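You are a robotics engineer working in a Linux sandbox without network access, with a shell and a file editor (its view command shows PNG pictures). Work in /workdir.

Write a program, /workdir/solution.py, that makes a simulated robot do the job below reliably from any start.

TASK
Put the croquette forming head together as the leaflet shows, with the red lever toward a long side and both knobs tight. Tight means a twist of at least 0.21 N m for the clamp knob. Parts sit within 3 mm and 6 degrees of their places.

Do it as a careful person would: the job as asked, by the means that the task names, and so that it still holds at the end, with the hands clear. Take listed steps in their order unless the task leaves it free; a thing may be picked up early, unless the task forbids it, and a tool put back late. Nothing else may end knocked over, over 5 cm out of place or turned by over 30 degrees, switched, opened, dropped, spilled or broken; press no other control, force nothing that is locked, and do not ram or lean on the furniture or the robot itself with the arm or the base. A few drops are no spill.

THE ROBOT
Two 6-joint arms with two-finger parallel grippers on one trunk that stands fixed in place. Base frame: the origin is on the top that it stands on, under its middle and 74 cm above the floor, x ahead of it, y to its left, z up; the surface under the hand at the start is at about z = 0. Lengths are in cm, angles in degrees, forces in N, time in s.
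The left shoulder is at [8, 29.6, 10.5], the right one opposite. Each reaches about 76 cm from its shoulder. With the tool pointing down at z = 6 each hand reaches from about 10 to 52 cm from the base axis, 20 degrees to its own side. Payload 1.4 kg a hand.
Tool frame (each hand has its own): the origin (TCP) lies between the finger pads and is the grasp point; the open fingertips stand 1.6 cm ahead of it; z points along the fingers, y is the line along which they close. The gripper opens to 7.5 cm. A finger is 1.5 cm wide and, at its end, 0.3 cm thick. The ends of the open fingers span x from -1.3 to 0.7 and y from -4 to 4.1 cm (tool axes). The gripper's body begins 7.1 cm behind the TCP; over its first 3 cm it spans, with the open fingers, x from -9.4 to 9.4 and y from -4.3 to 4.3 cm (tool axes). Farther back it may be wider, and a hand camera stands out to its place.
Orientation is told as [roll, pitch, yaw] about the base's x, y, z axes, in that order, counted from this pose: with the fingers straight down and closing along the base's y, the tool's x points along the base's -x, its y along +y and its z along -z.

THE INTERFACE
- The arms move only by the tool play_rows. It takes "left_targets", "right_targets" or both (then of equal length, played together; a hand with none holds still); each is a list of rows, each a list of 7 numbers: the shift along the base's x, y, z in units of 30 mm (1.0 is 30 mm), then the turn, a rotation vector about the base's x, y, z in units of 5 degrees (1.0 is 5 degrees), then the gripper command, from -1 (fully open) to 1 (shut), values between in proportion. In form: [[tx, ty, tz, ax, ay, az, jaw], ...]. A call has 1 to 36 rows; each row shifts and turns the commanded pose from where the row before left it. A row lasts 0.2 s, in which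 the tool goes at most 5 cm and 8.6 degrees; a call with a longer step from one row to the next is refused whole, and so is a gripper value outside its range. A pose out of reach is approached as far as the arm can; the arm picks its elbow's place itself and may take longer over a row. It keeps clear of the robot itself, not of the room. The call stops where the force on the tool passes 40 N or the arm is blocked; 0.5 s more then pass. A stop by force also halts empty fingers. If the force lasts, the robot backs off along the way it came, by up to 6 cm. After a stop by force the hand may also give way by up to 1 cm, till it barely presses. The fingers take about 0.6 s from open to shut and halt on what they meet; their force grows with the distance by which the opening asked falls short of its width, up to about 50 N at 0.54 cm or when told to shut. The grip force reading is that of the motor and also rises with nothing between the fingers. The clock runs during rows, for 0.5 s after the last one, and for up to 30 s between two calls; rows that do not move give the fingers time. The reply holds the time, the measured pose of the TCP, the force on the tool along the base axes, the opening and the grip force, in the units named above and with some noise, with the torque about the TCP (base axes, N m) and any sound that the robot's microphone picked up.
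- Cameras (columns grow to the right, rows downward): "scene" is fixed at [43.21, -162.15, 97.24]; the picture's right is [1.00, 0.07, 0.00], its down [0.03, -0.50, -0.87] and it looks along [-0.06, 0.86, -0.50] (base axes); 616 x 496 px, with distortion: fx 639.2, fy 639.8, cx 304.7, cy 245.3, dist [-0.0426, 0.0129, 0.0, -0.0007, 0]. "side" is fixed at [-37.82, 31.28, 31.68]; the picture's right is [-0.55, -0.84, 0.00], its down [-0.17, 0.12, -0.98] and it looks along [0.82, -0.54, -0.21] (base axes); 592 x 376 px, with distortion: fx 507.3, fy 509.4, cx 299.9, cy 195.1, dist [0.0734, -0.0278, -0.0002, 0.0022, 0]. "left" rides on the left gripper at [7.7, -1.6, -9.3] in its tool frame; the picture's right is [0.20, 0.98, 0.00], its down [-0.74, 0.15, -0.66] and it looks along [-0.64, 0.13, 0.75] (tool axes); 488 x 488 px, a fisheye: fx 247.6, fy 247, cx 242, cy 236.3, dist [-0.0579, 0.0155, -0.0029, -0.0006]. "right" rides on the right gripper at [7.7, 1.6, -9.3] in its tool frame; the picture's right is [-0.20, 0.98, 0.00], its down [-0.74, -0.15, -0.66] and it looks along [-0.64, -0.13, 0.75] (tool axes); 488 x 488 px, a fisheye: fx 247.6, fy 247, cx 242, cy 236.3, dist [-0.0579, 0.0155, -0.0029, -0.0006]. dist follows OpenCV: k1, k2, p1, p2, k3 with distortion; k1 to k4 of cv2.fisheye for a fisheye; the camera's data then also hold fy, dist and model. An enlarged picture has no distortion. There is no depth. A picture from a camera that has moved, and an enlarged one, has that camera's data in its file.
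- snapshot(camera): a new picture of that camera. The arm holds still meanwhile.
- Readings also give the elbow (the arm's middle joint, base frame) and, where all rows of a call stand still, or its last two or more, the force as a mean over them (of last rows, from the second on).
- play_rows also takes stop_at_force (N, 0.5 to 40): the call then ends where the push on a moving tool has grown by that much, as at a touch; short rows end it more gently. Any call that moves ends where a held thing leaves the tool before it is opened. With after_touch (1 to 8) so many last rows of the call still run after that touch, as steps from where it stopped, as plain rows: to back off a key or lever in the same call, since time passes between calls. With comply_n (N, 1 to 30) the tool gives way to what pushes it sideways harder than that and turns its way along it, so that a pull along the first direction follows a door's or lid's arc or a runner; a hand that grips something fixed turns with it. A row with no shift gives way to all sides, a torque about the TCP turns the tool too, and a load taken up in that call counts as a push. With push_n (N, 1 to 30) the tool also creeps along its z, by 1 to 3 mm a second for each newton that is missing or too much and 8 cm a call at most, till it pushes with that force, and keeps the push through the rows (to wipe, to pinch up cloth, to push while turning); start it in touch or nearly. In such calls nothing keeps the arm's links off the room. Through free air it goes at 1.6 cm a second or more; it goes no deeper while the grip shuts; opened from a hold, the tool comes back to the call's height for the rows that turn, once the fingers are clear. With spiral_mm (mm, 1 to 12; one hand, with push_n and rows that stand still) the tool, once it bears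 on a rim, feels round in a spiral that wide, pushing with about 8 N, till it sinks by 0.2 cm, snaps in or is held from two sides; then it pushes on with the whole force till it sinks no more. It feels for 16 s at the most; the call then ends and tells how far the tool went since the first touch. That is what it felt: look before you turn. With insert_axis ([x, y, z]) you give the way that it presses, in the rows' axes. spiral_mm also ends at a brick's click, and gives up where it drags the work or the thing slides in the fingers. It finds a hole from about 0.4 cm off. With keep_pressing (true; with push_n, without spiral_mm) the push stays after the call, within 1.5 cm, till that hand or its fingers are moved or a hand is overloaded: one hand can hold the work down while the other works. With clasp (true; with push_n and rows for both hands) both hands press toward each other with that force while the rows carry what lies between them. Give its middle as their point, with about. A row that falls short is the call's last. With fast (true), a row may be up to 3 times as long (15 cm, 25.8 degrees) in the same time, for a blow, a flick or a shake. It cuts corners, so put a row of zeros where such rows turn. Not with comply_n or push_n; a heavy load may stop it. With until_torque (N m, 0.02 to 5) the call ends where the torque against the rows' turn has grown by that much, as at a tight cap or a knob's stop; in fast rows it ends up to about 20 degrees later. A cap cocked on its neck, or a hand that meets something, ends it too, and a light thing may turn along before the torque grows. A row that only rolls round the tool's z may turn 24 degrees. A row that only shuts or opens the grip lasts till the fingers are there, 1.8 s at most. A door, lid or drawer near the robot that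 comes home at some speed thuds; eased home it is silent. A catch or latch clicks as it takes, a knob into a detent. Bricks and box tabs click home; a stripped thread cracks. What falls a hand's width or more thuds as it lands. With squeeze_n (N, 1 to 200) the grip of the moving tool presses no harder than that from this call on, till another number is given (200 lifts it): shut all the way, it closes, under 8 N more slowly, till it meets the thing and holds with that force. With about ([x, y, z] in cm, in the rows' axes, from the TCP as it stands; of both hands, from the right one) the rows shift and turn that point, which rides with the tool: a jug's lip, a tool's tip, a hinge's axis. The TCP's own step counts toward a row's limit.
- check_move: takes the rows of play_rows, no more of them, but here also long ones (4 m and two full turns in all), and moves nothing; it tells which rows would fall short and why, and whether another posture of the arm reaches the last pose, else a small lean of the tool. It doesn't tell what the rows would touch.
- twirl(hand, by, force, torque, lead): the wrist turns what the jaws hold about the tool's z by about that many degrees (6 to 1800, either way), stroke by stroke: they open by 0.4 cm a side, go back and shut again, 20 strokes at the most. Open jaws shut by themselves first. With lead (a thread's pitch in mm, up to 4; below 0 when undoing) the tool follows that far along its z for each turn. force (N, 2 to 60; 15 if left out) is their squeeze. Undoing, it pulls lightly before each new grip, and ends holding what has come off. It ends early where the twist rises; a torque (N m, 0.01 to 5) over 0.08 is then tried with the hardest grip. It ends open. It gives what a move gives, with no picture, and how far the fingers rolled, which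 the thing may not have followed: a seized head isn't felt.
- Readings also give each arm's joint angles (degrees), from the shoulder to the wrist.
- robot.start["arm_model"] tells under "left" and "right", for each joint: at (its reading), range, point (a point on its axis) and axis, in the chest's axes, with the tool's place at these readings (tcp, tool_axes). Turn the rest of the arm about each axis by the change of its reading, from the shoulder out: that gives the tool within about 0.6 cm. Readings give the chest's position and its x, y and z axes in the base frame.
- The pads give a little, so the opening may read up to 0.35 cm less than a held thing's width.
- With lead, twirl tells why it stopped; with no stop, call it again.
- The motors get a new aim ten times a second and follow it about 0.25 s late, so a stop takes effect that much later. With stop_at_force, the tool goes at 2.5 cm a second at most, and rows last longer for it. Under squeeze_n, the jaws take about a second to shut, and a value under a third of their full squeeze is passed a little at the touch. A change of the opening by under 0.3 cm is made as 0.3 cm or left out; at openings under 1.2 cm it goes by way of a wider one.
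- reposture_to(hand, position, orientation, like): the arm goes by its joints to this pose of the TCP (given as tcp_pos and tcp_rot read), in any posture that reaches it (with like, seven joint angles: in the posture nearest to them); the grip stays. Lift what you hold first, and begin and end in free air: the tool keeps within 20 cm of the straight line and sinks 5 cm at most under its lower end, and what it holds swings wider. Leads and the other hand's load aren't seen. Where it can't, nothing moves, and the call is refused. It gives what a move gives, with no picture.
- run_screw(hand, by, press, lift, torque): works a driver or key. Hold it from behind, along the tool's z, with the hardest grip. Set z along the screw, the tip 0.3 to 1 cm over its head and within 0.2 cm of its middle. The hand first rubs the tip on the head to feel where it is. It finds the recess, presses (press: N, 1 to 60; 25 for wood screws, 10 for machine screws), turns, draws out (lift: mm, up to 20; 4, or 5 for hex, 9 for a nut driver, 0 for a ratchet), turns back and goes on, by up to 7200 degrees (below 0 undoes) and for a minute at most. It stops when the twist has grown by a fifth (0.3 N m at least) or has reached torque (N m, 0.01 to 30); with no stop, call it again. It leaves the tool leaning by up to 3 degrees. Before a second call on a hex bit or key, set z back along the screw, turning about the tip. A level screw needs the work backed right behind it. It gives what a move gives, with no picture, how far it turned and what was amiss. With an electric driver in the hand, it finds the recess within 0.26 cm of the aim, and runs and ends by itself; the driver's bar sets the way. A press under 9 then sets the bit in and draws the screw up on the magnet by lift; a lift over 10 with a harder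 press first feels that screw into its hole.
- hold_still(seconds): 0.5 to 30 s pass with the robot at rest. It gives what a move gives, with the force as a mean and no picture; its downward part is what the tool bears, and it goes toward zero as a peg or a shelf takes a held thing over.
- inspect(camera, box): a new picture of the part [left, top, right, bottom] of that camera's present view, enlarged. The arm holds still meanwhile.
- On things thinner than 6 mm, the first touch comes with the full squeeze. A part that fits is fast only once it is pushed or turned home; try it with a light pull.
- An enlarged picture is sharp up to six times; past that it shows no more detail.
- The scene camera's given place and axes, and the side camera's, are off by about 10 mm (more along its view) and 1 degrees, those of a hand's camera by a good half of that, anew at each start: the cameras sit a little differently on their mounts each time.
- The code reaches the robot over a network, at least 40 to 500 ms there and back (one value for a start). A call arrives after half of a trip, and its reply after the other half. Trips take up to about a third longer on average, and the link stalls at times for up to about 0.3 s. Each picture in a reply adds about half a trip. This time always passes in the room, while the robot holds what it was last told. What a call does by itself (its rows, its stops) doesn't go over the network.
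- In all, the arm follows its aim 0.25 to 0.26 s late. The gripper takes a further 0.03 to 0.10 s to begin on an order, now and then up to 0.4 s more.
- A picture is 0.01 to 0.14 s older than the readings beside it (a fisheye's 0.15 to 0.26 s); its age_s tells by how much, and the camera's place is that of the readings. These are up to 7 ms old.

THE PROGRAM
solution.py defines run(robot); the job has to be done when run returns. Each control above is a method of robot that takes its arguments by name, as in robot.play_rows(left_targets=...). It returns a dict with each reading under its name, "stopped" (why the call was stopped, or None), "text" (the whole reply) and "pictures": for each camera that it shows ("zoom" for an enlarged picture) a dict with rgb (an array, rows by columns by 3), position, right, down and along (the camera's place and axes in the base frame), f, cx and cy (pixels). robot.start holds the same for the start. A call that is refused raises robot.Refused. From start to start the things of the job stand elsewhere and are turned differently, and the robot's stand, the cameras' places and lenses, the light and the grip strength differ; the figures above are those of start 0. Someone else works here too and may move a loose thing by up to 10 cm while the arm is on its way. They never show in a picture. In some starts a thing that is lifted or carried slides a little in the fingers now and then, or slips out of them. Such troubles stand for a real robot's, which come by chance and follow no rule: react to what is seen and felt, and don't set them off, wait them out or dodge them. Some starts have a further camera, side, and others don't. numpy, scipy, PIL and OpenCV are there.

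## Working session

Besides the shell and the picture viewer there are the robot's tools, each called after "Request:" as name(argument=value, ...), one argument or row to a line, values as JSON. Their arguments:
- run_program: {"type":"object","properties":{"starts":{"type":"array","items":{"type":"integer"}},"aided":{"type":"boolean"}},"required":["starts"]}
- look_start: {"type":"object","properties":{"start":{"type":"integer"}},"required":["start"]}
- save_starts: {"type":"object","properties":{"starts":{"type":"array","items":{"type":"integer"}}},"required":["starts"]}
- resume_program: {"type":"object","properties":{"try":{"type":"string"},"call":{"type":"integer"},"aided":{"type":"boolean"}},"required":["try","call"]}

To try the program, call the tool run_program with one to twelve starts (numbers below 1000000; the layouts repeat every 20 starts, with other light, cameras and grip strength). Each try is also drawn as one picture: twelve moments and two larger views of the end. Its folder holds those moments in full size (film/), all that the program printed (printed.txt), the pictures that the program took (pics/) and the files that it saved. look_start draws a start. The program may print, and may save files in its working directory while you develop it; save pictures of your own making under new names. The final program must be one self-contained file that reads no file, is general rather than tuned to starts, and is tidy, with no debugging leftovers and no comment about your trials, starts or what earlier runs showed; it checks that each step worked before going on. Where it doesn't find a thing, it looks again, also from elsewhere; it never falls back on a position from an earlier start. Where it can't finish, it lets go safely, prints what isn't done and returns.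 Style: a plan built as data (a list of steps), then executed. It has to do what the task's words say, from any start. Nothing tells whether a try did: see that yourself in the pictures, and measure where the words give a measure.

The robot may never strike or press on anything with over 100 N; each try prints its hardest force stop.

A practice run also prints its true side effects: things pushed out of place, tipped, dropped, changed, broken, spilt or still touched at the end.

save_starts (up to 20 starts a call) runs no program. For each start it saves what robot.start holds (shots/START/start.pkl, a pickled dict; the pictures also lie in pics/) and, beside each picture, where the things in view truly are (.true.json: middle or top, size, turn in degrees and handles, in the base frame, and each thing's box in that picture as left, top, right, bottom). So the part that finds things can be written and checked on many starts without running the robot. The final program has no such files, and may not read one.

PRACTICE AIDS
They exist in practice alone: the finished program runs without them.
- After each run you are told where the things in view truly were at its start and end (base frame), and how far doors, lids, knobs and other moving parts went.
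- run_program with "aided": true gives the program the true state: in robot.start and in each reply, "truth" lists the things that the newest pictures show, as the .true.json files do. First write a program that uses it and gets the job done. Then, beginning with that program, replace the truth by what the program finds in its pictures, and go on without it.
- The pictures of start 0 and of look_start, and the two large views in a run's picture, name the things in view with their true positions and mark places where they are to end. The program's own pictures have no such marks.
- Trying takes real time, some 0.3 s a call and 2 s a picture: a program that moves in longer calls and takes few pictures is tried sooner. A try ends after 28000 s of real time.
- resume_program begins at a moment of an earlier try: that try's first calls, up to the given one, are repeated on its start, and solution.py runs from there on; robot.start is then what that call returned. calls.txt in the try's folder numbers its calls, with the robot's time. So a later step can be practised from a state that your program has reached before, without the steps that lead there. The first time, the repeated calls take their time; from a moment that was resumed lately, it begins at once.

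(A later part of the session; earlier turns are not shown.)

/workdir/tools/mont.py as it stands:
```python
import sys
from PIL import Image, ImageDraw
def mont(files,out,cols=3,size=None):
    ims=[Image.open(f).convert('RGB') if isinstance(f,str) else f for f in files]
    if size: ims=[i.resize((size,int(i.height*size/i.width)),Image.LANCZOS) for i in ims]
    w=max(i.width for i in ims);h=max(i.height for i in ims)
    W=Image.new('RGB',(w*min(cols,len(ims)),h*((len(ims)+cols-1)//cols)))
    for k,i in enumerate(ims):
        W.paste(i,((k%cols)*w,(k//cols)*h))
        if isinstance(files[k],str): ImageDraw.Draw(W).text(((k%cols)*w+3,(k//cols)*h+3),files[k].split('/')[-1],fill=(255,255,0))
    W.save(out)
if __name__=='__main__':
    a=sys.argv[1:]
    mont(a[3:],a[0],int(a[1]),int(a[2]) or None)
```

```bash
cd /workdir && cat src/job.py src/debug.py src/main_dev.py src/cfg.py
```

```text
# ---------------------------------------------------------------- doing the job

FINGER_LOOKS = [(6.0, (15, 24, 13, -20)), (4.0, (-20, 24, 13, -15))]
NEAR_LOOKS = [(-20, 24, 13, -15), (15, 24, 13, -15), (48, 24, 13, -15), (74, 24, 13, -15),
              (68, 36, 12, 0), (42, 36, 12, 0), (15, 36, 12, 0), (-15, 36, 12, 0)]
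FAR_LOOKS = [(-28, 45, 12, 10), (-8, 51, 12, 20), (8, 54, 13, 25), (22, 50, 13, 20), (50, 46, 12, 10)]
PLATE_LOOKS = [(0, 0, 0), (30, 0, 0), (10, 20, -90), (10, 20, -50), (10, -20, 90), (10, -20, 50), (-15, 0, 0), (15, 0, 20)]
IN_HAND = np.array([0.15, 0.05, 0.15, 0.012, 0.025, 0.04])
HOVER = 0.4
PROBES = [(0, 0, 0)] * 2 + [(*polar(r, a), 0) for r, turns in ((0.08, (0, 180, 90, 270)), (0.15, (45, 225, 135, 315))) for a in turns]


def seek(view, bodies, T, spread, others, span=1.0, swing=0.06):
    """Fit bodies that are expected within span of the pose T (base frame)."""
    eye = inv(view.T)
    others = [(shape, eye @ B) for shape, B in others]
    grid = lattice((span, span / 10), (span, span / 10), None, None, None, (swing, 0.02) if swing else None)
    start, _ = best_shift(view, bodies, eye @ T, grid, others, blur=4)
    fit = fit_edges(view, bodies, start, spread, others, reach=10, prior=eye @ T)
    return fit._replace(X=view.T @ fit.X)


class Lost(Trouble):
    """A part is not where the map has it."""

    def __init__(self, part):
        super().__init__(f"the {part.kind} is not where it was")
        self.part = part


class Job:
    def __init__(self, robot):
        self.robot, self.arm = robot, Arm(robot)
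        self.bench = Bench(self.arm.chain.base)
        self.held, self.hold = None, None

    # -- getting to know the table

    def go(self, T):
        load = apply(self.hold, self.held.shape.points[::3]) if self.held else np.zeros((0, 3))
        self.arm.travel(self.arm.within_reach(T), self.bench.skyline(self.held), load)

    def look_from(self, station, box=None):
        self.go(self.arm.station(*station))
        return self.arm.look(box)

    def sight_fingers(self):
        fits = []
        for opening, station in FINGER_LOOKS:
            self.arm.asked = opening
            view = self.look_from(station, (124, 170, 364, 410))
            view.hidden, bodies, given = [], [(finger_outline(view.opening), np.eye(4))], inv(self.arm.given_mount)
            start, _ = best_shift(view, bodies, given, lattice((1.2, 0.15), (1.2, 0.15), (1.2, 0.3), None, None, None), blur=4)
            fits.append(fit_edges(view, bodies, start, [0.6, 0.6, 0.6, 0.01, 0.01, 0.01], reach=14, prior=given))
        return [fit for fit in fits if fit.share > 0.55]

    def spot_plate(self, views):
        fits = [fit_part(view, "plate", fit_part(view, "plate", T, UNCALIBRATED, reach=14).X, UNCALIBRATED)
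                for view in views for _, T in Overhead(view).matches("plate", 2, slack=0.8)]
        best = max(fits, key=lambda fit: fit.share * min(1.0, fit.count / 500), default=None)
        if best is None or best.share < 0.42:
            raise Trouble("the base plate was not found")
        return laid_flat("plate", best.X)

    def calibrate(self, views, fingers, plate):
        arm, bodies = self.arm, [(SHAPES["plate"], np.eye(4))]
        azimuth, _ = arm.polar(plate[:3, 3])
        for lean, side, spin in PLATE_LOOKS:
            aimed = pose(about_z(azimuth) @ turn([np.radians(side), 0, 0]), plate[:3, 3]) @ tool_pose((0, 0, 2), 0, lean)
            self.go(aimed @ pose(about_z(-spin), (0, 0, -10.5)))
            views = views + [arm.look_at(apply(plate, SHAPES["plate"].points))]
        for span in (2.4, 0.6):
            sightings = []
            for view in views:
                X = inv(arm.place_camera(view).T) @ plate
                X, _ = best_shift(view, bodies, X, lattice((span, 0.3), (span, 0.3), None, None, None, (span / 25, 0.03)), blur=4)
                fit = fit_edges(view, bodies, fit_edges(view, bodies, X, UNCALIBRATED, reach=16).X, UNCALIBRATED, reach=6)
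                if fit.share > 0.48 and fit.count >= 500:
                    sightings.append((view.joints, fit))
            if len(sightings) < 4:
                raise Trouble("the base plate could not be measured")
            plate = arm.calibrate(sightings, fingers, plate)
        return plate

    def survey(self):
        arm, bench = self.arm, self.bench
        park_left_arm(self.robot)
        fingers = self.sight_fingers()
        arm.grip(0.6)
        views = [self.look_from(station) for station in NEAR_LOOKS]
        plate = self.calibrate(views, fingers, self.spot_plate(views))
        views = [arm.place_camera(view) for view in views]
        bench.add("plate", plate)
        bench.fixtures.append((SHAPES["leaflet"], find_leaflet(views, arm.chain.base)[0]))
        views += [self.look_from(station) for station in FAR_LOOKS]
        bench.detect(views)

    def look_around(self, point):
        """Stations from which to see the table around a point, the nearest first."""
        azimuth, radius = self.arm.polar(point)
        radius = np.clip(radius, 20, 52)
        lean = np.interp(radius, (20, 36, 52), (-15, 0, 25))
        near = [(azimuth + np.degrees(side / radius), min(radius + out, 54), 11, lean) for side, out in ((0, 4), (9, -3), (-9, -3))]
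        return [near, NEAR_LOOKS[:4], NEAR_LOOKS[4:], FAR_LOOKS]

    def search(self, point):
        """Find the parts that are missing from the map, beginning around the point."""
        self.arm.asked = 0.6
        for stations in self.look_around(point):
            self.bench.detect([self.look_from(station) for station in stations])
            if not self.bench.missing():
                return

    # -- picking up

    def sight_loose(self, part):
        """Look at a loose part from close by and note where it lies."""
        view = self.arm.look_at(part.points())
        bodies, middle = about_middle(part.kind, part.T)
        fit = seek(view, bodies, middle, CALIBRATED, self.bench.bodies(part), swing=0.06 * (part.kind in PERIODS))
        if fit.share < 0.45:
            raise Lost(part)
        part.T = fit.X @ bodies[0][1]

    def sight_held(self, view):
        """Note how the part sits in the hand."""
        others = [(shape, inv(view.T) @ B) for shape, B in self.bench.bodies(self.held)]
        fit = fit_edges(view, [(self.held.shape, self.hold)], inv(self.arm.mount), self.doubt, others, reach=12)
        if fit.share < 0.4:
            raise Trouble(f"the {self.held.kind} is not in the hand")
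        self.hold = self.arm.mount @ fit.X @ self.hold
        self.doubt = np.linalg.inv(np.linalg.inv(self.doubt) + fit.info) + np.diag((IN_HAND / 4) ** 2)
        self.held.T = view.tool @ self.hold

    def lower(self, T):
        """Go down to T, and make up for what the joints' friction leaves undone."""
        arm = self.arm
        arm.play(paced([arm.goal(), T], 0.6) + [T])
        short = arm.tool()[2, 3] - T[2, 3]
        if short > 0.08:
            arm.play([raised(T, -min(short, 0.4))] * 2)

    def pick(self, grasp):
        arm, part = self.arm, grasp.part
        grip, rise = GRIPS[part.kind], GRIPS[part.kind].rise
        arm.asked = min(FULL_OPENING, grip.width + PICK_GAP)
        self.go(raised(part.T @ grasp.hand, rise) @ pose(p=(0, 0, -2.5)))
        self.sight_loose(part)
        for _ in range(4):
            arm.settle(raised(part.T @ grasp.hand, rise), 0.6)
            self.sight_loose(part)
            if np.linalg.norm(gap(raised(part.T @ grasp.hand, rise), arm.tool())[:3] * [1, 0.6, 0.4]) < 0.18:
                break
        self.lower(part.T @ grasp.hand)
        arm.grip(0.0)
        if not grip.width - 0.5 < arm.opening() < grip.width + 0.3:
            raise Trouble(f"the fingers missed the {part.kind}")
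        hold = inv(arm.tool()) @ part.T
        hold[1, 3] -= apply(hold @ grasp.hand, GRIP_POINT)[1]
        self.held, self.hold, self.doubt = part, hold, np.diag(IN_HAND ** 2)
        above = raised(arm.goal(), rise)
        arm.play(paced([arm.goal(), above, arm.within_reach(above @ pose(p=(0, 0, -2.5)))], 0.8))
        self.sight_held(arm.look_at(apply(arm.tool() @ hold, part.shape.points), least=100))

    # -- putting down

    def let_go(self):
        arm, kind = self.arm, self.held.kind
        arm.grip(GRIPS[kind].width + RELEASE_GAP)
        self.held = None
        arm.play(paced([arm.goal(), raised(arm.goal(), GRIPS[kind].rise + 0.5)], 0.8))

    def set_down(self, target):
        arm, part = self.arm, self.held
        T = target @ inv(self.hold)
        self.go(raised(T, 2.0) @ pose(p=(0, 0, -2.5)))
        arm.settle(raised(T, 0.8), 0.6)
        self.lower(raised(T, -0.15))
        part.T = target
        self.let_go()

    def look_at_seat(self, part):
        plate = self.bench.plate.points()
        near = np.linalg.norm(plate[:, :2] - part.middle()[:2], axis=1) < 8.5
        return self.arm.look_at(np.vstack([part.points(), plate[near]]))

    def sight_assembly(self, view, onto):
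        """The plate's frame as the picture shows it, going by the parts that guide the next one."""
        bench = self.bench
        fit = seek(view, [(bench.plate.shape, np.eye(4))], bench.plate.T, CALIBRATED, bench.bodies(bench.plate))
        if fit.share < 0.4:
            raise Trouble("the base plate is not where it was")
        bench.put_plate(fit.X)
        if onto == "plate":
            return fit.X
        guides, eye = [p for p in bench.of(onto) if p.seat is not None], inv(view.T)
        others = [(p.shape, eye @ (p.T if p.seat is None else fit.X @ p.seat)) for p in bench.parts if p not in guides]
        spread = [0.1, 0.1, 0.02, 0.001, 0.001, 0.01]
        return view.T @ fit_edges(view, [(p.shape, p.seat) for p in guides], eye @ fit.X, spread, others, reach=8).X

    def line_up(self, step, seat):
        """Bring the held part to rest just over the seat; gives the seat's pose as last seen."""
        arm, part, lift = self.arm, self.held, pose(p=(step.depth + HOVER) * UP)
        target = self.bench.plate.T @ seat
        for look in range(7):
            if look:
                arm.settle(target @ lift @ inv(self.hold), 0.6)
            part.T = arm.tool() @ self.hold
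            view = self.look_at_seat(part)
            self.sight_held(view)
            target = self.sight_assembly(view, step.onto) @ seat
            miss = gap(target @ lift, part.T)
            if part.kind not in PERIODS:
                target, miss[5] = target @ flat(0, 0, np.degrees(miss[5])), 0
            if look and step_miss(part.kind, miss) < 0.07 + 0.01 * look and abs(miss[2]) < 0.3:
                break
        return target

    def sink(self, target, level):
        """Move the held part straight down to that level above the target; gives the level that it reached."""
        arm = self.arm
        T = arm.goal()
        T[:3, 3] += (level - gap(target, arm.tool() @ self.hold)[2]) * target[:3, 2]
        arm.play(paced([arm.goal(), T], 0.4) + [T])
        return gap(target, arm.tool() @ self.hold)[2]

    def enter(self, step, seat):
        """Get the held part started on its guides, trying a little to each side if it lands on them."""
        arm = self.arm
        self.go(raised(self.bench.plate.T @ seat, step.depth + HOVER + 1.0) @ inv(self.hold))
        for aside in PROBES:
            target = self.line_up(step, seat @ pose(p=np.add(step.bias, aside)))
            above = arm.goal()
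            level = step.depth - (0.95 if step.kind == "jaw" else 0.7)
            if self.sink(target, level) < level + 0.35:
                return target
            arm.move(raised(above, 0.8))
        raise Trouble(f"the {step.kind} does not go on")

    def insert(self, step, target):
        """Take the part down to its seat, shaking it loose where it catches."""
        arm = self.arm
        for _ in range(8):
            level = self.sink(target, -0.25)
            if level < 0.25:
                return
            arm.play_joints(arm.shake(raised(arm.goal(), level - 0.2)))
            arm.aim = between(arm.aim, arm.read(), 0.6)
        raise Trouble(f"the {step.kind} did not go down")

    def check_seat(self, step, part, seat):
        bench = self.bench
        view = self.look_at_seat(part)
        target = self.sight_assembly(view, "plate") @ seat
        bodies, middle = about_middle(part.kind, target)
        fit = seek(view, bodies, middle, [0.2, 0.2, 0.3, 0.04, 0.04, 0.05], bench.bodies(part), span=0.3, swing=0.06 * (part.kind in PERIODS))
        miss = gap(middle, fit.X)
        if fit.share < 0.4 or np.linalg.norm(miss[:3]) > 0.28 or np.linalg.norm(miss[3:]) > np.radians(5):
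            raise Trouble(f"the {part.kind} does not sit in its place")

    def free_spots(self, part):
        """Poses on empty table, amid the places where parts have lain and within easy reach."""
        relief = self.bench.relief(part)
        known = cv2.convexHull(np.vstack(self.bench.used).astype(np.float32))
        spots = []
        for radius in (28, 34, 40):
            for azimuth in range(-20, 80, 8):
                x, y = self.arm.chain.base[:2] + polar(radius, azimuth)
                for yaw in range(0, PERIODS.get(part.kind, 45), 45):
                    T = flat(x, y, yaw) @ pose(p=-middle_of(part.kind))
                    if cv2.pointPolygonTest(known, (x, y), True) > 3 and relief.under(apply(T, part.shape.points[::6]), 2.5).max() < 0.05:
                        spots.append(T)
        return spots

    def fetch(self, step):
        """Take up a part for the step, by way of a nearer spot if need be; gives its seat."""
        arm, bench = self.arm, self.bench
        for _ in range(5):
            targets = [bench.plate.T @ seat for seat in step.seats]
            grasp = best_grasp(arm, bench, bench.loose(step.kind), targets, step.depth + 1.2, STEEPEST_FITTING)
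            try:
                if grasp:
                    self.pick(grasp)
                    return inv(bench.plate.T) @ grasp.target
                part = min(bench.loose(step.kind), key=lambda p: arm.polar(p.middle())[1])
                grasp = best_grasp(arm, bench, [part], self.free_spots(part), 2.0)
                if not grasp:
                    break
                self.pick(grasp)
                self.set_down(grasp.target)
            except Lost as lost:
                bench.parts.remove(lost.part)
                self.search(lost.part.middle())
        raise Trouble(f"the hand cannot get at the {step.kind}")

    def fit(self, step):
        seat = self.fetch(step)
        part = self.held
        self.insert(step, self.enter(step, seat))
        self.let_go()
        part.T = self.bench.plate.T @ seat
        self.check_seat(step, part, seat)
        part.seat = seat

    # -- screwing

    def sight_knob(self, knob, seat):
        """Look at a knob on its stud; gives its height above the seat."""
        view = self.look_at_seat(knob)
        target = self.sight_assembly(view, "plate") @ seat
        expected = raised(target, knob.seat[2, 3] - seat[2, 3])
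        fit = seek(view, [(knob.shape, np.eye(4))], expected, [0.05, 0.05, 0.3, 0.02, 0.02, 0.1], self.bench.bodies(knob), 0.1, 0)
        if fit.share < 0.4:
            raise Trouble("the knob is not on its stud")
        height = gap(target, fit.X)[2]
        knob.seat, knob.T = raised(seat, max(height, 0)), fit.X
        return height

    def take_knob(self, knob, seat, hand, squeeze):
        """Close the fingers on a knob that is on its stud; gives the place of its foot and its height above the seat."""
        arm = self.arm
        for _ in range(3):
            arm.settle(pose(p=knob.T[:3, 3]) @ hand, 0.3)
            height = self.sight_knob(knob, seat)
            foot = pose(p=knob.T[:3, 3])
            if np.linalg.norm(gap(foot @ hand, arm.tool())[:3] * [1, 0.6, 0.6]) < 0.22:
                break
        arm.grip(0.0, squeeze_n=squeeze)
        return foot, height

    def run_down(self, foot, stroke):
        """Turn the knob through one stroke; tells whether it met resistance."""
        try:
            self.arm.play(paced([self.arm.goal()] + [foot @ hand for hand in stroke[1:]], 3.0), until_torque=0.12)
        except Halted:
            return True
        return self.arm.twist() > 0.16

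    def tighten(self, foot, stroke):
        """Turn the knob degree by degree; tells whether it took the full torque."""
        arm, turned = self.arm, 0.0
        while turned < STROKE_STEP * (len(stroke) - 1):
            turned += 2.0
            arm.play([foot @ flat(0, 0, -turned) @ stroke[0]] * 2)
            note('  TIGHT', turned, 'lag', gap(arm.goal(), arm.tool()) * _DEG, 'M', np.array(arm.reply['right_ft_torque']), 'F', _F(arm), 'w', arm.opening(), arm.reply['right_finger_force'])
            if arm.twist() > TIGHT:
                return True
        return False

    def screw(self, step):
        arm = self.arm
        knob = min(self.bench.of("knob"), key=lambda p: np.inf if p.seat is None else np.linalg.norm(gap(p.seat, step.seat)[:3]))
        stroke = best_stroke(arm, self.bench, knob)
        arm.asked, snug = KNOB_OPENING, False
        self.go(raised(pose(p=knob.T[:3, 3]) @ stroke[0], GRIPS["knob"].rise))
        for _ in range(3600 // (STROKE_STEP * (len(stroke) - 1))):
            if snug:
                part = stroke[len(stroke) // 2 - 2:][:7]
                foot, height = self.take_knob(knob, step.seat, part[0], 200)
                snug, tight = False, self.tighten(foot, part)
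            else:
                foot, height = self.take_knob(knob, step.seat, stroke[0], 20)
                snug, tight = self.run_down(foot, stroke), False
            note('KNOB height %.2f' % height, snug, tight, 'twist', arm.twist(), 'w', arm.opening(), 'plate', self.bench.plate.T[:2, 3], round(yaw_of(self.bench.plate.T), 1))
            arm.aim = arm.read()
            arm.grip(KNOB_OPENING, squeeze_n=200)
            if tight:
                height = self.sight_knob(knob, step.seat)
                note('KNOB END %.2f' % height, 'plate', self.bench.plate.T[:2, 3], round(yaw_of(self.bench.plate.T), 1))
                arm.move(raised(arm.goal(), GRIPS["knob"].rise + 0.5))
                return
            now = int(np.argmin([np.linalg.norm(gap(foot @ hand, arm.tool())[3:]) for hand in stroke]))
            start = len(stroke) // 2 - 2 if snug else 0
            way = stroke[start:now][::-1] if start < now else stroke[now + 1:start + 1]
            arm.play(paced([arm.goal()] + [raised(foot @ hand, 0.3) for hand in way or [stroke[start]]], 3.0))
        raise Trouble("the knob does not get tight")

    def do(self, step):
        (self.fit if isinstance(step, Fitting) else self.screw)(step)

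TIGHT = 0.75


MATING = {"jaw": [PIN, (*JAW_TIP, 0)], "ring": [(3.1, 0, 0), (-3.1, 0, 0)], "bridge": [(STUD_X, 0, 0), (-STUD_X, 0, 0)]}
SLACK = {"jaw": 1.0, "ring": 1.6, "bridge": 1.0, "sleeve": 1.2, "knob": 0.8, "nozzle": 0.7, "tube": 1.0}


def step_miss(kind, miss):
    points = np.array(MATING.get(kind, [(0, 0, 0)]), float)
    return np.hypot(*(miss[:3] + np.cross(miss[3:], points))[:, :2].T).max() / SLACK[kind]


def run(robot):
    job = Job(robot)
    job.survey()
    for step in PLAN:
        job.fit(step)


# ================= development layer (not part of the final program)
import pickle as _pk, time as _time, traceback as _tb, os as _os
np.set_printoptions(precision=2, suppress=True, linewidth=220)
_LOG = open('log.txt', 'w'); _T0 = _time.time(); _VIEWS = []; _FITS = []; _DEG = np.array([1, 1, 1, 57.3, 57.3, 57.3]); _ST = {'n': 0, 'job': None}
def note(*a):
    print('%4d %4.0f' % (_ST['n'], _time.time() - _T0), *a, file=_LOG, flush=True)
class _Robot:
    def __init__(s, r): s.r = r; s.start = r.start; s.Refused = r.Refused; s.calls = []
    def __getattr__(s, n):
        def f(**k):
            r = getattr(s.r, n)(**k); _ST['n'] += 1
            s.calls.append((n, {a: b for a, b in k.items() if 'targets' not in a}, {a: b for a, b in r.items() if a not in ('pictures', 'text')}))
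            if 'sound' in r.get('text', '').lower() or 'hear' in r.get('text', '').lower(): note('TEXT', [l for l in r['text'].split('\n') if 'sound' in l.lower() or 'hear' in l.lower()])
            if r.get('stopped'): note('STOPPED', r['stopped'])
            return r
        return f
_look = Arm.look
def _look2(s, box=None):
    v = _look(s, box); v.id = len(_VIEWS)
    _VIEWS.append({k: x for k, x in v.__dict__.items() if k not in ('rgb', 'image', 'fields', 'hidden')} | {'n': _ST['n'], 'mount': s.mount}); return v
Arm.look = _look2
_NAME = {id(s): k for k, s in SHAPES.items()}
_fit_edges = fit_edges
def fit_edges(view, bodies, X, spread, others=(), reach=10, prior=None):
    f = _fit_edges(view, bodies, X, spread, others, reach, prior)
    if _ST.get('rec') and hasattr(view, 'id'):
        nm = lambda B: [(_NAME.get(id(s)), b) for s, b in B if id(s) in _NAME]
        _FITS.append((view.id, nm(bodies), f.X, nm(others), f.share, X if prior is None else prior, spread))
        note('   fit v%d %s share %.2f n %d' % (view.id, _NAME.get(id(bodies[0][0])), f.share, f.count), gap(X if prior is None else prior, f.X) * _DEG)
    return f
def _wrap(cls, name, after=None, before=None):
    old = getattr(cls, name)
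    def f(s, *a, **k):
        if before: before(s, *a, **k)
        r = old(s, *a, **k)
        if after: after(s, r, *a, **k)
        return r
    setattr(cls, name, f)
def _base(A, B): return np.r_[B[:3, 3] - A[:3, 3], np.degrees(turn_of(B[:3, :3] @ A[:3, :3].T))]
_F = lambda arm: np.array(arm.reply.get('right_force'))
def _quiet(cls, name):
    old = getattr(cls, name)
    def f(*a, **k):
        was = _ST.get('rec'); _ST['rec'] = False
        try: return old(*a, **k)
        finally: _ST['rec'] = was
    setattr(cls, name, f)
_quiet(Bench, 'detect')
_wrap(Arm, 'settle', lambda s, r, T, *a: note('   settle', _base(T, s.tool()), _F(s)))
_wrap(Arm, 'calibrate', lambda s, r, S, F, P: note('calibrate', len(S), len(F), np.degrees(s.offsets), gap(s.given_mount, s.mount) * _DEG, 'rms', np.array([gap(s.chain.forward(q + s.offsets) @ s.mount, r @ inv(f.X)) for q, f in S]).std(0) * _DEG))
_wrap(Job, 'lower', lambda s, r, T: note('   lower', _base(T, s.arm.tool()), _F(s.arm)))
_wrap(Job, 'pick', lambda s, r, g: note('  picked w %.2f' % s.arm.opening(), 'hold vs plan', gap(inv(g.hand), s.hold) * _DEG), lambda s, g: note('  pick', g.part.kind, 'cost %.1f' % g.cost, 'az/r', np.array(s.arm.polar(g.part.middle())), 'q', np.degrees(s.arm.joints(g.part.T @ g.hand)).round(), 'lean %.0f' % tilt_of(g.hand)))
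_wrap(Job, 'sink', lambda s, r, T, level: note('  sink to %.2f' % level, 'BLOCKED' * int(r > max(level, 0) + .35), gap(T, s.arm.tool() @ s.hold) * _DEG, _F(s.arm)))
_wrap(Job, 'search', lambda s, r, p: note('SEARCHED', s.bench.missing(), [(q.kind, q.middle()[:2]) for q in s.bench.parts[-1:]]), lambda s, p: note('SEARCH', p))
_step_miss = step_miss
def step_miss(kind, miss):
    r = _step_miss(kind, miss); note('  MISS %.3f' % r, miss * _DEG); return r
def _state(job):
    a, b = job.arm, job.bench
    return dict(offsets=a.offsets, mount=a.mount, given=a.given_mount, aim=a.aim, asked=a.asked, parts=[(p.kind, p.T, p.seat) for p in b.parts], leaflet=b.fixtures[1][1], used=b.used, n=_ST['n'], start={k: x for k, x in _ST['start'].items() if k != 'pictures'} | {'pictures': {'right': _ST['start']['pictures']['right']}})
def _save(job, k):
    _pk.dump(_state(job), open('state%d.pkl' % k, 'wb'))
def _restore(robot, fn):
    d = _pk.load(open(fn, 'rb')); now = robot.start; robot.start = _ST['start'] = d['start']; job = Job(robot); a, b = job.arm, job.bench
    a.offsets, a.mount, a.aim, a.asked = d['offsets'], d['mount'], d['aim'], d['asked']
    for kind, T, seat in d['parts']: b.add(kind, T).seat = seat
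    b.fixtures.append((SHAPES['leaflet'], d['leaflet'])); b.used = d['used']; _ST['n'] = d['n']
    a.reply = robot.hold_still(seconds=0.5)
    return job
def _finish(robot):
    _pk.dump((_VIEWS, _FITS, robot.calls), open('dbg.pkl', 'wb'))
RESUME = None; SKIP = ()
def run(robot):
    robot = _Robot(robot); _ST['start'] = robot.start; done = 0
    try:
        if RESUME: job = _restore(robot, RESUME[0]); done = RESUME[1]
        else:
            job = Job(robot); job.survey()
            for p in job.bench.parts: note('part', p.kind, p.middle()[:2], round(yaw_of(p.T)))
        _ST['rec'] = True
        for k, step in list(enumerate(PLAN))[done:UPTO]:
            if k in SKIP: continue
            _save(job, k); note('STEP', k, step.name)
            job.do(step); done = k + 1
        _save(job, done)
    except Exception as e:
        note('FAILED', repr(e), _tb.format_exc()[-600:]); print('FAILED', repr(e))
    print('done', done, 'calls', _ST['n'], 'time', round(_time.time() - _T0))
    _finish(robot)
UPTO = 10
UPTO = 99; SKIP = (0, 1, 2, 3, 4, 5, 6)
```

```bash
cd /workdir && cat tools/t15.py tools/dev.py tools/tl.sh tools/ov.py tools/ed.py; ls runs | tail -5; ls runs/$(ls runs | tail -1)
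```

```text
# offline: planner + routes over the layouts
exec(open('/workdir/tools/dev.py').read())
import time
st=pickle.load(open(f'shots/0/start.pkl','rb'))
class R:
    start=st
    class Refused(Exception):pass
def fake(job):
    arm=job.arm;arm.rows=0;arm.top=0
    def pj(path,**k):
        if any(q is None for q in path): raise Trouble('out of reach')
        P=[arm.aim]+[arm.chain.forward(q) for q in path];rows=np.array(rows_along(P,0))
        if min(arm.chain.margin(q) for q in path)<-0.5: print('  LIMIT',min(arm.chain.margin(q) for q in path))
        if np.linalg.norm(rows[:,:3],axis=1).max()*3>5 or np.linalg.norm(rows[:,3:6],axis=1).max()*5>8.6:print('  STEP')
        arm.aim=P[-1];arm.rows+=len(path);arm.top=max(arm.top,max(p[2,3] for p in P))
    arm.play_joints=pj;arm.opening=lambda:arm.asked;arm.read=lambda:arm.aim
def bench_of(job,s):
    b=job.bench
    for t in truth(s):
        if t['name'] in KIND:b.add(KIND[t['name']],true_pose(t))
        elif 'leaflet' in t['name']:b.fixtures.append((SHAPES['leaflet'],flat(*t['centre'][:2],t['yaw'])@flat(0,-9.65)))
    return b
if __name__=='__main__':
  for s in (map(int,sys.argv[1:]) if len(sys.argv)>1 else range(20)):
    job=Job(R);arm=job.arm;fake(job);t0=time.time();b=bench_of(job,s);out=[]
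    def carry(g,rise):
        gr=GRIPS[g.part.kind];arm.asked=min(7.5,gr.width+PICK_GAP);arm.top=0
        job.go(arm.above(g.part.T@g.hand,gr.rise)@pose(p=(0,0,-2.5)));job.held,job.hold=g.part,inv(g.hand);arm.asked=gr.width
        job.go(raised(g.target,rise)@g.hand);g.part.T=g.target;job.held=None;arm.aim=raised(g.target@g.hand,gr.rise+.5)
    def d(g,T):
        G=T@g.hand;return '%d/%d'%(tilt_of(G),np.degrees(arm.joints(G)[5]))
    for step in PLAN:
      try:
        if isinstance(step,Screwing):
            if g is None: continue
            k=best_stroke(arm,b,g.part);out.append('(%d/%d)'%(10*len(k)-10,tilt_of(k[0])));continue
        tg=[b.plate.T@x for x in step.seats]
        g=best_grasp(arm,b,b.loose(step.kind),tg,step.depth+1.2,STEEPEST_FITTING);o=step.kind[0]
        if g is None:
            p=min(b.loose(step.kind),key=lambda p:arm.polar(p.middle())[1]);sp=job.free_spots(p)
            g=best_grasp(arm,b,[p],sp,2)
            if g is None:out.append(o+':FAIL(r%d,%d spots)'%(arm.polar(p.middle())[1],len(sp)));b.parts.remove(p);continue
            o+='[%s %.1f]'%(d(g,p.T),g.cost);carry(g,4)
            g=best_grasp(arm,b,[p],tg,step.depth+1.2,STEEPEST_FITTING)
            if g is None:out.append(o+':FAIL2');continue
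        o+=':%s %.1f'%(d(g,g.part.T),g.cost) if g.cost>2 else '';carry(g,step.depth+1.4);g.part.seat=inv(b.plate.T)@g.target
        out.append(o+('^%d'%arm.top if arm.top>16 else ''))
      except Trouble as e:
        out.append(o+':TROUBLE(%s r%d)'%(e,arm.polar(g.part.middle())[1]));job.held=None;g.part.T=g.target;g.part.seat=inv(b.plate.T)@g.target
    print(s,'%.0fs'%(time.time()-t0),arm.rows,' '.join(out),flush=True)
import json,pickle,glob,sys,os
sys.path.insert(0,'/workdir/tools')
for _f in ['kin','shapes','see','find','arm','bench','grasp','plan','job']: exec(open(f'/workdir/src/{_f}.py').read())
from PIL import Image
from mont import mont
np.set_printoptions(precision=3,suppress=True,linewidth=200)
def loadpic(fn):
    c=json.load(open(fn.replace('.png','.json')));c['rgb']=np.array(Image.open(fn).convert('RGB'));return c
def truth(s):
    th={}
    for f in glob.glob(f'/workdir/shots/{s%20}/pics/*.true.json'):
        for t in json.load(open(f))['things']: th[(t['name'],tuple(t['centre']))]=t
    return list(th.values())
def draw(view,items,scale=2,im=None):
    im=cv2.resize(view.rgb,None,fx=scale,fy=scale,interpolation=cv2.INTER_CUBIC) if im is None else im
    for k,(bodies,X,*rest) in enumerate(items):
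        e=Edges(view,bodies,X,rest[0] if rest else (),most=900)
        if len(e.P)==0: continue
        for u in (view.project(apply(X,e.P))+.5)*scale-.5:
            cv2.circle(im,(int(round(u[0]*16)),int(round(u[1]*16))),10,[(255,0,0),(0,255,255),(255,0,255),(0,255,0)][k%4],-1,cv2.LINE_AA,4)
    return Image.fromarray(im)
I4=np.eye(4)
KIND={'forming head plate':'plate','iris jaw':'jaw','drive ring':'ring','bridge plate':'bridge','spacer sleeve':'sleeve','clamp knob':'knob','dough nozzle':'nozzle','filling tube':'tube'}
def true_pose(t):
    k=KIND[t['name']];T=flat(*t['centre'][:2],t['yaw'])
    return T@flat(*{'jaw':(-3.0,-.85),'ring':(0,2.15)}.get(k,(0,0)))
def mkview(d):
    v=View.__new__(View);v.__dict__.update(d);v.image=cv2.GaussianBlur(((v.rgb.astype(np.float32)+8)/128)**GAMMA,(0,0),.7);v.fields={};v.hidden=[];return v
def mkarm(model,chest,given):
    a=Arm.__new__(Arm);a.chain=Chain({'arm_model':model,'chest position':chest},'right');a.given_mount=a.mount=given;a.offsets=np.zeros(6);return a
#!/bin/bash
# tail of a log without the traceback
f=$(ls -d /workdir/runs/$1*| head -1); sed '/FAILED/q' $f/log.txt | tail -${2:-15} | cut -c1-${3:-135} | sed 's/  */ /g'
# overlay: python3 tools/ov.py RUN v1 v2 ...
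exec(open('/workdir/tools/dev.py').read())
def load(run):
    V,F,C=pickle.load(open(f'{run}/dbg.pkl','rb'))
    fs=sorted(f for f in glob.glob(f'{run}/pics/*.png') if '/000_' not in f and ('zoom' in f or 'right' in f))
    return V,F,C,fs[-len(V):]
def getview(V,fs,i):
    v=View(loadpic(fs[i]));v.__dict__.update(V[i]);v.hidden=[(gripper_shape(v.opening),inv(V[i]['mount']))];return v
if __name__=='__main__' and len(sys.argv)>2:
    run=glob.glob(f'/workdir/runs/{sys.argv[1]}*')[0];V,F,C,fs=load(run);ims=[]
    for a in sys.argv[2:]:
        i=int(a.rstrip('r'));v=getview(V,fs,i);B=lambda L:[(SHAPES[k],b) for k,b in L]
        ims.append(draw(v,[(B(f[1]),f[2],B(f[3])) for f in F if f[0]==i and f[1] and a[-1]!='r'],scale=1.5 if len(sys.argv)>3 else 2))
    mont(ims,'/tmp/a.png',min(len(ims),2 if len(ims)<5 else 3))
def sub(f,a,b):
    f='/workdir/src/'+f; s=open(f).read(); assert s.count(a)==1,(f,a,s.count(a)); open(f,'w').write(s.replace(a,b))
017_start3
017_start4
018_start8
019_start13
019_start2
calls.txt
film
film.png
log.txt
pics
printed.txt
solution.py
```

View /workdir/start0/pics/000_scene.png

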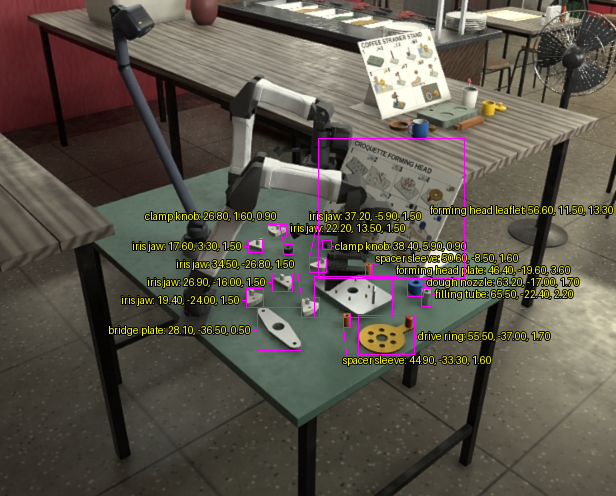

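```bash
cd /workdir && ls pics; ls runs; sed -n 1,200p runs/017_start0/log.txt | cut -c1-150 | sed 's/  */ /g' | tail -90
```

```text
a.png
b.png
scenes0.png
scenes1.png
scenes2.png
scenes3.png
002_start0
003_start8
004_start1
005_start1
005_start18
005_start3
006_start10
006_start5
006_start8
007_start0
008_start16
009_start16
010_start1
010_start18
010_start3
011_start2
011_start8
012_start0
012_start5
013_start0
013_start15
013_start3
013_start4
013_start5
013_start8
014_start0
014_start15
014_start4
014_start8
015_start0
015_start15
015_start17
015_start4
016_start0
016_start13
016_start17
016_start3
016_start4
016_start5
017_start0
017_start17
017_start18
017_start3
017_start4
018_start8
019_start13
019_start2
 128 269 sink to -0.25 [ 0.03 -0.05 -0.04 -0.21 0.23 -0.03] [ 3.9 -0.4 2.2]
 131 272 fit v53 plate share 0.76 n 390 [ 0.02 0.01 0.13 0.38 -0.1 0.12]
 131 272 fit v53 knob share 0.77 n 197 [-0.07 -0.11 0.05 -0.46 0.5 -0.04]
 131 272 STEP 11 first knob screwed tight
 133 276 settle [0.08 0.05 0.22 0.19 0.06 0.01] [ 0.5 -0.5 0.4]
 134 278 fit v54 plate share 0.73 n 700 [ 0.05 0.09 0.14 0.88 0.26 -0.53]
 134 278 fit v54 knob share 0.72 n 196 [ 0.02 0.06 -0.03 -0.31 0.56 0.37]
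 136 291 KNOB height 0.75 False False twist 0.03 w 2.85 plate [ 46.14 -20.31] 132.7
 139 297 settle [-0.19 0.24 -0.28 -0.55 0.73 -0.61] [2.3 0. 1.2]
 140 298 fit v55 plate share 0.76 n 700 [ 0.1 -0.01 0.04 0.44 -0.44 0.03]
 140 298 fit v55 knob share 0.72 n 196 [-0.01 0.04 0.13 -0.15 0.39 0.38]
 141 300 settle [-0.01 -0.04 0.07 -0.23 0.04 -0.6 ] [ 2.6 -0.6 0.9]
 142 301 fit v56 plate share 0.75 n 700 [ 0. -0.03 0.05 0.26 -0.23 -0.05]
 142 301 fit v56 knob share 0.72 n 195 [-0.05 0.03 -0.03 0.12 0.2 0.31]
 144 312 KNOB height 0.85 False False twist 0.06 w 2.92 plate [ 46.09 -20.21] 132.7
 147 318 settle [-0.04 0.19 0.12 -0.11 0.83 -0.38] [2.2 1.1 0. ]
 148 319 fit v57 plate share 0.75 n 700 [ 0.01 -0. 0.06 0.22 -0.18 0.03]
 148 319 fit v57 knob share 0.73 n 195 [-0.05 0.02 -0.04 -0.66 0.02 0.45]
 150 332 KNOB height 0.81 False False twist 0.08 w 2.89 plate [ 46.09 -20.2 ] 132.7
 153 337 settle [-0.08 0.33 0.11 -0.58 0.63 -0.52] [8.6 1. 2.8]
 154 338 fit v58 plate share 0.75 n 700 [-0.01 -0.06 -0.01 0.28 -0.16 -0.04]
 154 338 fit v58 knob share 0.71 n 196 [-0.01 0.03 -0.06 0.16 0.19 -0.01]
 155 340 settle [ 0.03 0.07 0.11 -0.27 0.27 0.03] [2.6 0.4 0.9]
 156 341 fit v59 plate share 0.74 n 700 [ 0.03 0.06 0.02 0.3 -0.2 0.02]
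 156 341 fit v59 knob share 0.70 n 196 [-0.02 0.02 -0.01 0.27 0.24 -0.1 ]
 158 353 KNOB height 0.75 False False twist 0.07 w 2.85 plate [ 46.08 -20.19] 132.7
 161 360 settle [-0.12 0.44 -0.12 -1.05 0.45 -0.27] [ 2.3 -0.5 0.6]
 162 361 fit v60 plate share 0.76 n 700 [-0.05 0.01 0.04 0.45 -0.28 -0.07]
 162 361 fit v60 knob share 0.72 n 196 [-0.02 0.03 -0.03 -0.82 0.88 0.52]
 163 363 settle [-0.13 0.09 -0.26 -0.41 0.52 -0.04] [0.9 0. 0.2]
 164 364 fit v61 plate share 0.74 n 700 [ 0.07 -0.03 0.03 0.47 -0.54 0.09]
 164 364 fit v61 knob share 0.71 n 195 [-0.02 0.05 0.05 0.24 0.73 0. ]
 166 376 KNOB height 0.77 False False twist 0.05 w 2.92 plate [ 46.08 -20.16] 132.7
 169 384 settle [-0.07 0.26 0.28 -0.38 1. -0.16] [6.8 0.9 1.6]
 170 385 fit v62 plate share 0.75 n 700 [-0.03 0.07 0.03 0.34 -0.24 -0.12]
 170 385 fit v62 knob share 0.73 n 195 [-0.06 0.02 -0.09 -0.31 1.3 0.84]
 171 388 settle [ 0.04 0.03 0.43 -0.03 0.01 -0.1 ] [0.4 0.5 0.5]
 172 389 fit v63 plate share 0.73 n 700 [-0.04 -0.01 0.03 0.2 -0.24 0.01]
 172 389 fit v63 knob share 0.72 n 196 [-0.06 -0. -0.02 -0.56 -0.17 0.11]
 173 392 settle [-0.02 0.01 0.23 -0.13 0.03 -0.1 ] [1.1 0.2 1.7]
 174 393 fit v64 plate share 0.74 n 700 [ 0.05 -0.05 0.01 0.16 -0.29 0.01]
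 174 393 fit v64 knob share 0.72 n 196 [-0.06 0.01 0.01 -0.18 0.08 0.69]
 176 408 KNOB height 0.66 False False twist 0.05 w 2.89 plate [ 46.09 -20.18] 132.6
 179 415 settle [-0.03 0.16 0.17 -0.4 0.18 -0.49] [ 1.2 -0.8 0.9]
 180 416 fit v65 plate share 0.75 n 700 [ 0.01 0.01 0.02 0.21 -0.29 0.11]
 180 416 fit v65 knob share 0.72 n 195 [-0.03 0.03 -0.04 -0.06 0.43 0.26]
 182 429 KNOB height 0.62 False False twist 0.04 w 2.85 plate [ 46.07 -20.18] 132.7
 185 435 settle [-0.19 0.28 -0.11 -0.8 0.59 -0.54] [1.5 0.4 0.3]
 186 436 fit v66 plate share 0.76 n 700 [-0.01 -0.01 0.04 0.4 -0.43 -0.03]
 186 436 fit v66 knob share 0.71 n 196 [ 0.01 0.03 -0.04 0.07 0.66 0.24]
 187 438 settle [-0.03 0.2 -0.02 -0.47 0.31 -0.07] [ 1.7 -0.2 -0.3]
 188 439 fit v67 plate share 0.74 n 700 [-0.01 0.01 0.05 0.33 -0.29 -0.03]
 188 439 fit v67 knob share 0.71 n 195 [-0.03 0.04 0. 0.62 0.65 -0.1 ]
 189 442 settle [-0.06 -0.04 -0.08 -0.05 0.32 -0.15] [2.5 0.4 0.4]
 190 443 fit v68 plate share 0.73 n 700 [ 0.1 -0.04 -0.01 0.63 -0.92 0.11]
 190 443 fit v68 knob share 0.68 n 196 [-0.01 0.07 0.12 0.19 0.58 0.32]
 192 455 KNOB height 0.70 False False twist 0.02 w 2.92 plate [ 46.05 -20.09] 132.8
 195 462 settle [-0.13 0.22 0.15 -0. 1.2 -0.42] [ 1.2 -0.7 0.5]
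 196 463 fit v69 plate share 0.76 n 700 [-0.14 0.07 0.05 0.31 -0.23 -0.17]
 196 463 fit v69 knob share 0.72 n 195 [-0.03 0.04 -0.17 -0.64 -0.13 0.1 ]
 197 466 settle [ 0.06 0.08 0.18 -0.04 -0. -0.3 ] [2.8 0.8 0.6]
 198 467 fit v70 plate share 0.73 n 700 [ 0.03 -0.02 0. 0.25 -0.23 0.07]
 198 467 fit v70 knob share 0.71 n 196 [-0.03 0.04 0.01 -0.14 -0.53 -0.24]
 200 481 KNOB height 0.54 False False twist 0.05 w 2.85 plate [ 46.09 -20.21] 132.7
 203 488 settle [-0.09 0.27 -0.17 -0.44 0.39 -0.56] [2.2 0.1 0.6]
 204 489 fit v71 plate share 0.75 n 700 [-0.04 0.02 0.02 0.67 -0.68 -0.06]
 204 489 fit v71 knob share 0.69 n 196 [-0.01 0.06 0.01 -0.26 1.19 0.74]
 205 492 settle [-0.07 0.07 0.07 -0.32 0.08 -0.3 ] [-1.2 -0.2 0.3]
 206 493 fit v72 plate share 0.74 n 700 [ 0.11 -0.04 0.03 0.3 -0.69 0.15]
 206 493 fit v72 knob share 0.70 n 195 [-0.01 0.05 -0.01 0.22 -0.68 0.18]
 208 509 KNOB height 0.55 False False twist 0.05 w 2.89 plate [ 46.06 -20.14] 132.8
 211 517 settle [-0.14 0.14 -0.11 -0.77 0.69 -0.42] [3. 0.4 0.2]
 212 518 fit v73 plate share 0.75 n 700 [-0.04 0.02 0.04 0.57 -0.3 -0.09]
 212 518 fit v73 knob share 0.68 n 196 [-0.03 0.07 -0.06 0.02 -0.63 0.36]
 214 532 KNOB height 0.48 False False twist 0.06 w 2.89 plate [ 46.08 -20.18] 132.7
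 217 540 settle [-0.15 0.33 0.21 -0.61 0.54 -0.34] [0.8 0.1 0.3]
 218 540 fit v74 plate share 0.75 n 700 [-0.1 0.03 0.05 0.36 -0.32 -0.07]
 218 540 fit v74 knob share 0.71 n 196 [-0. 0.03 -0.1 -0.84 -0.06 0.23]
 219 544 settle [-0.11 0.09 0.04 -0.12 0.44 -0.14] [2.1 0.8 0.6]
 220 544 fit v75 plate share 0.74 n 700 [ 0.11 -0.04 0.03 0.38 -0.31 0.03]
 220 544 fit v75 knob share 0.71 n 196 [-0.02 0.04 0.02 -0. -0.94 -0.48]
 222 560 KNOB height 0.40 False False twist 0.01 w 2.85 plate [ 46.07 -20.17] 132.6
 225 568 settle [-0.17 0.16 0.09 -0.25 1.07 -0.45] [2.3 0.4 1.1]
 226 569 fit v76 plate share 0.75 n 700 [-0.03 0.04 0.05 0.44 -0.36 0.01]
 226 569 fit v76 knob share 0.69 n 195 [-0.04 0.05 -0.03 -0.45 0.94 0.39]
 227 571 settle [ 0.03 0.12 0.37 0.03 -0.12 -0.22] [ 0.6 0.7 -0.2]
 228 571 fit v77 plate share 0.73 n 700 [ 0.03 -0.05 0.05 0.15 -0.28 -0.03]
 228 571 fit v77 knob share 0.71 n 196 [-0.04 0.03 -0.02 -0.56 0.15 0.14]
 229 573 settle [-0.06 -0.05 -0.11 -0.05 0.32 -0.05] [ 1.9 -0.4 0.9]
 230 574 fit v78 plate share 0.74 n 700 [ 0.06 0.02 -0.03 0.93 -0.61 0.12]
```

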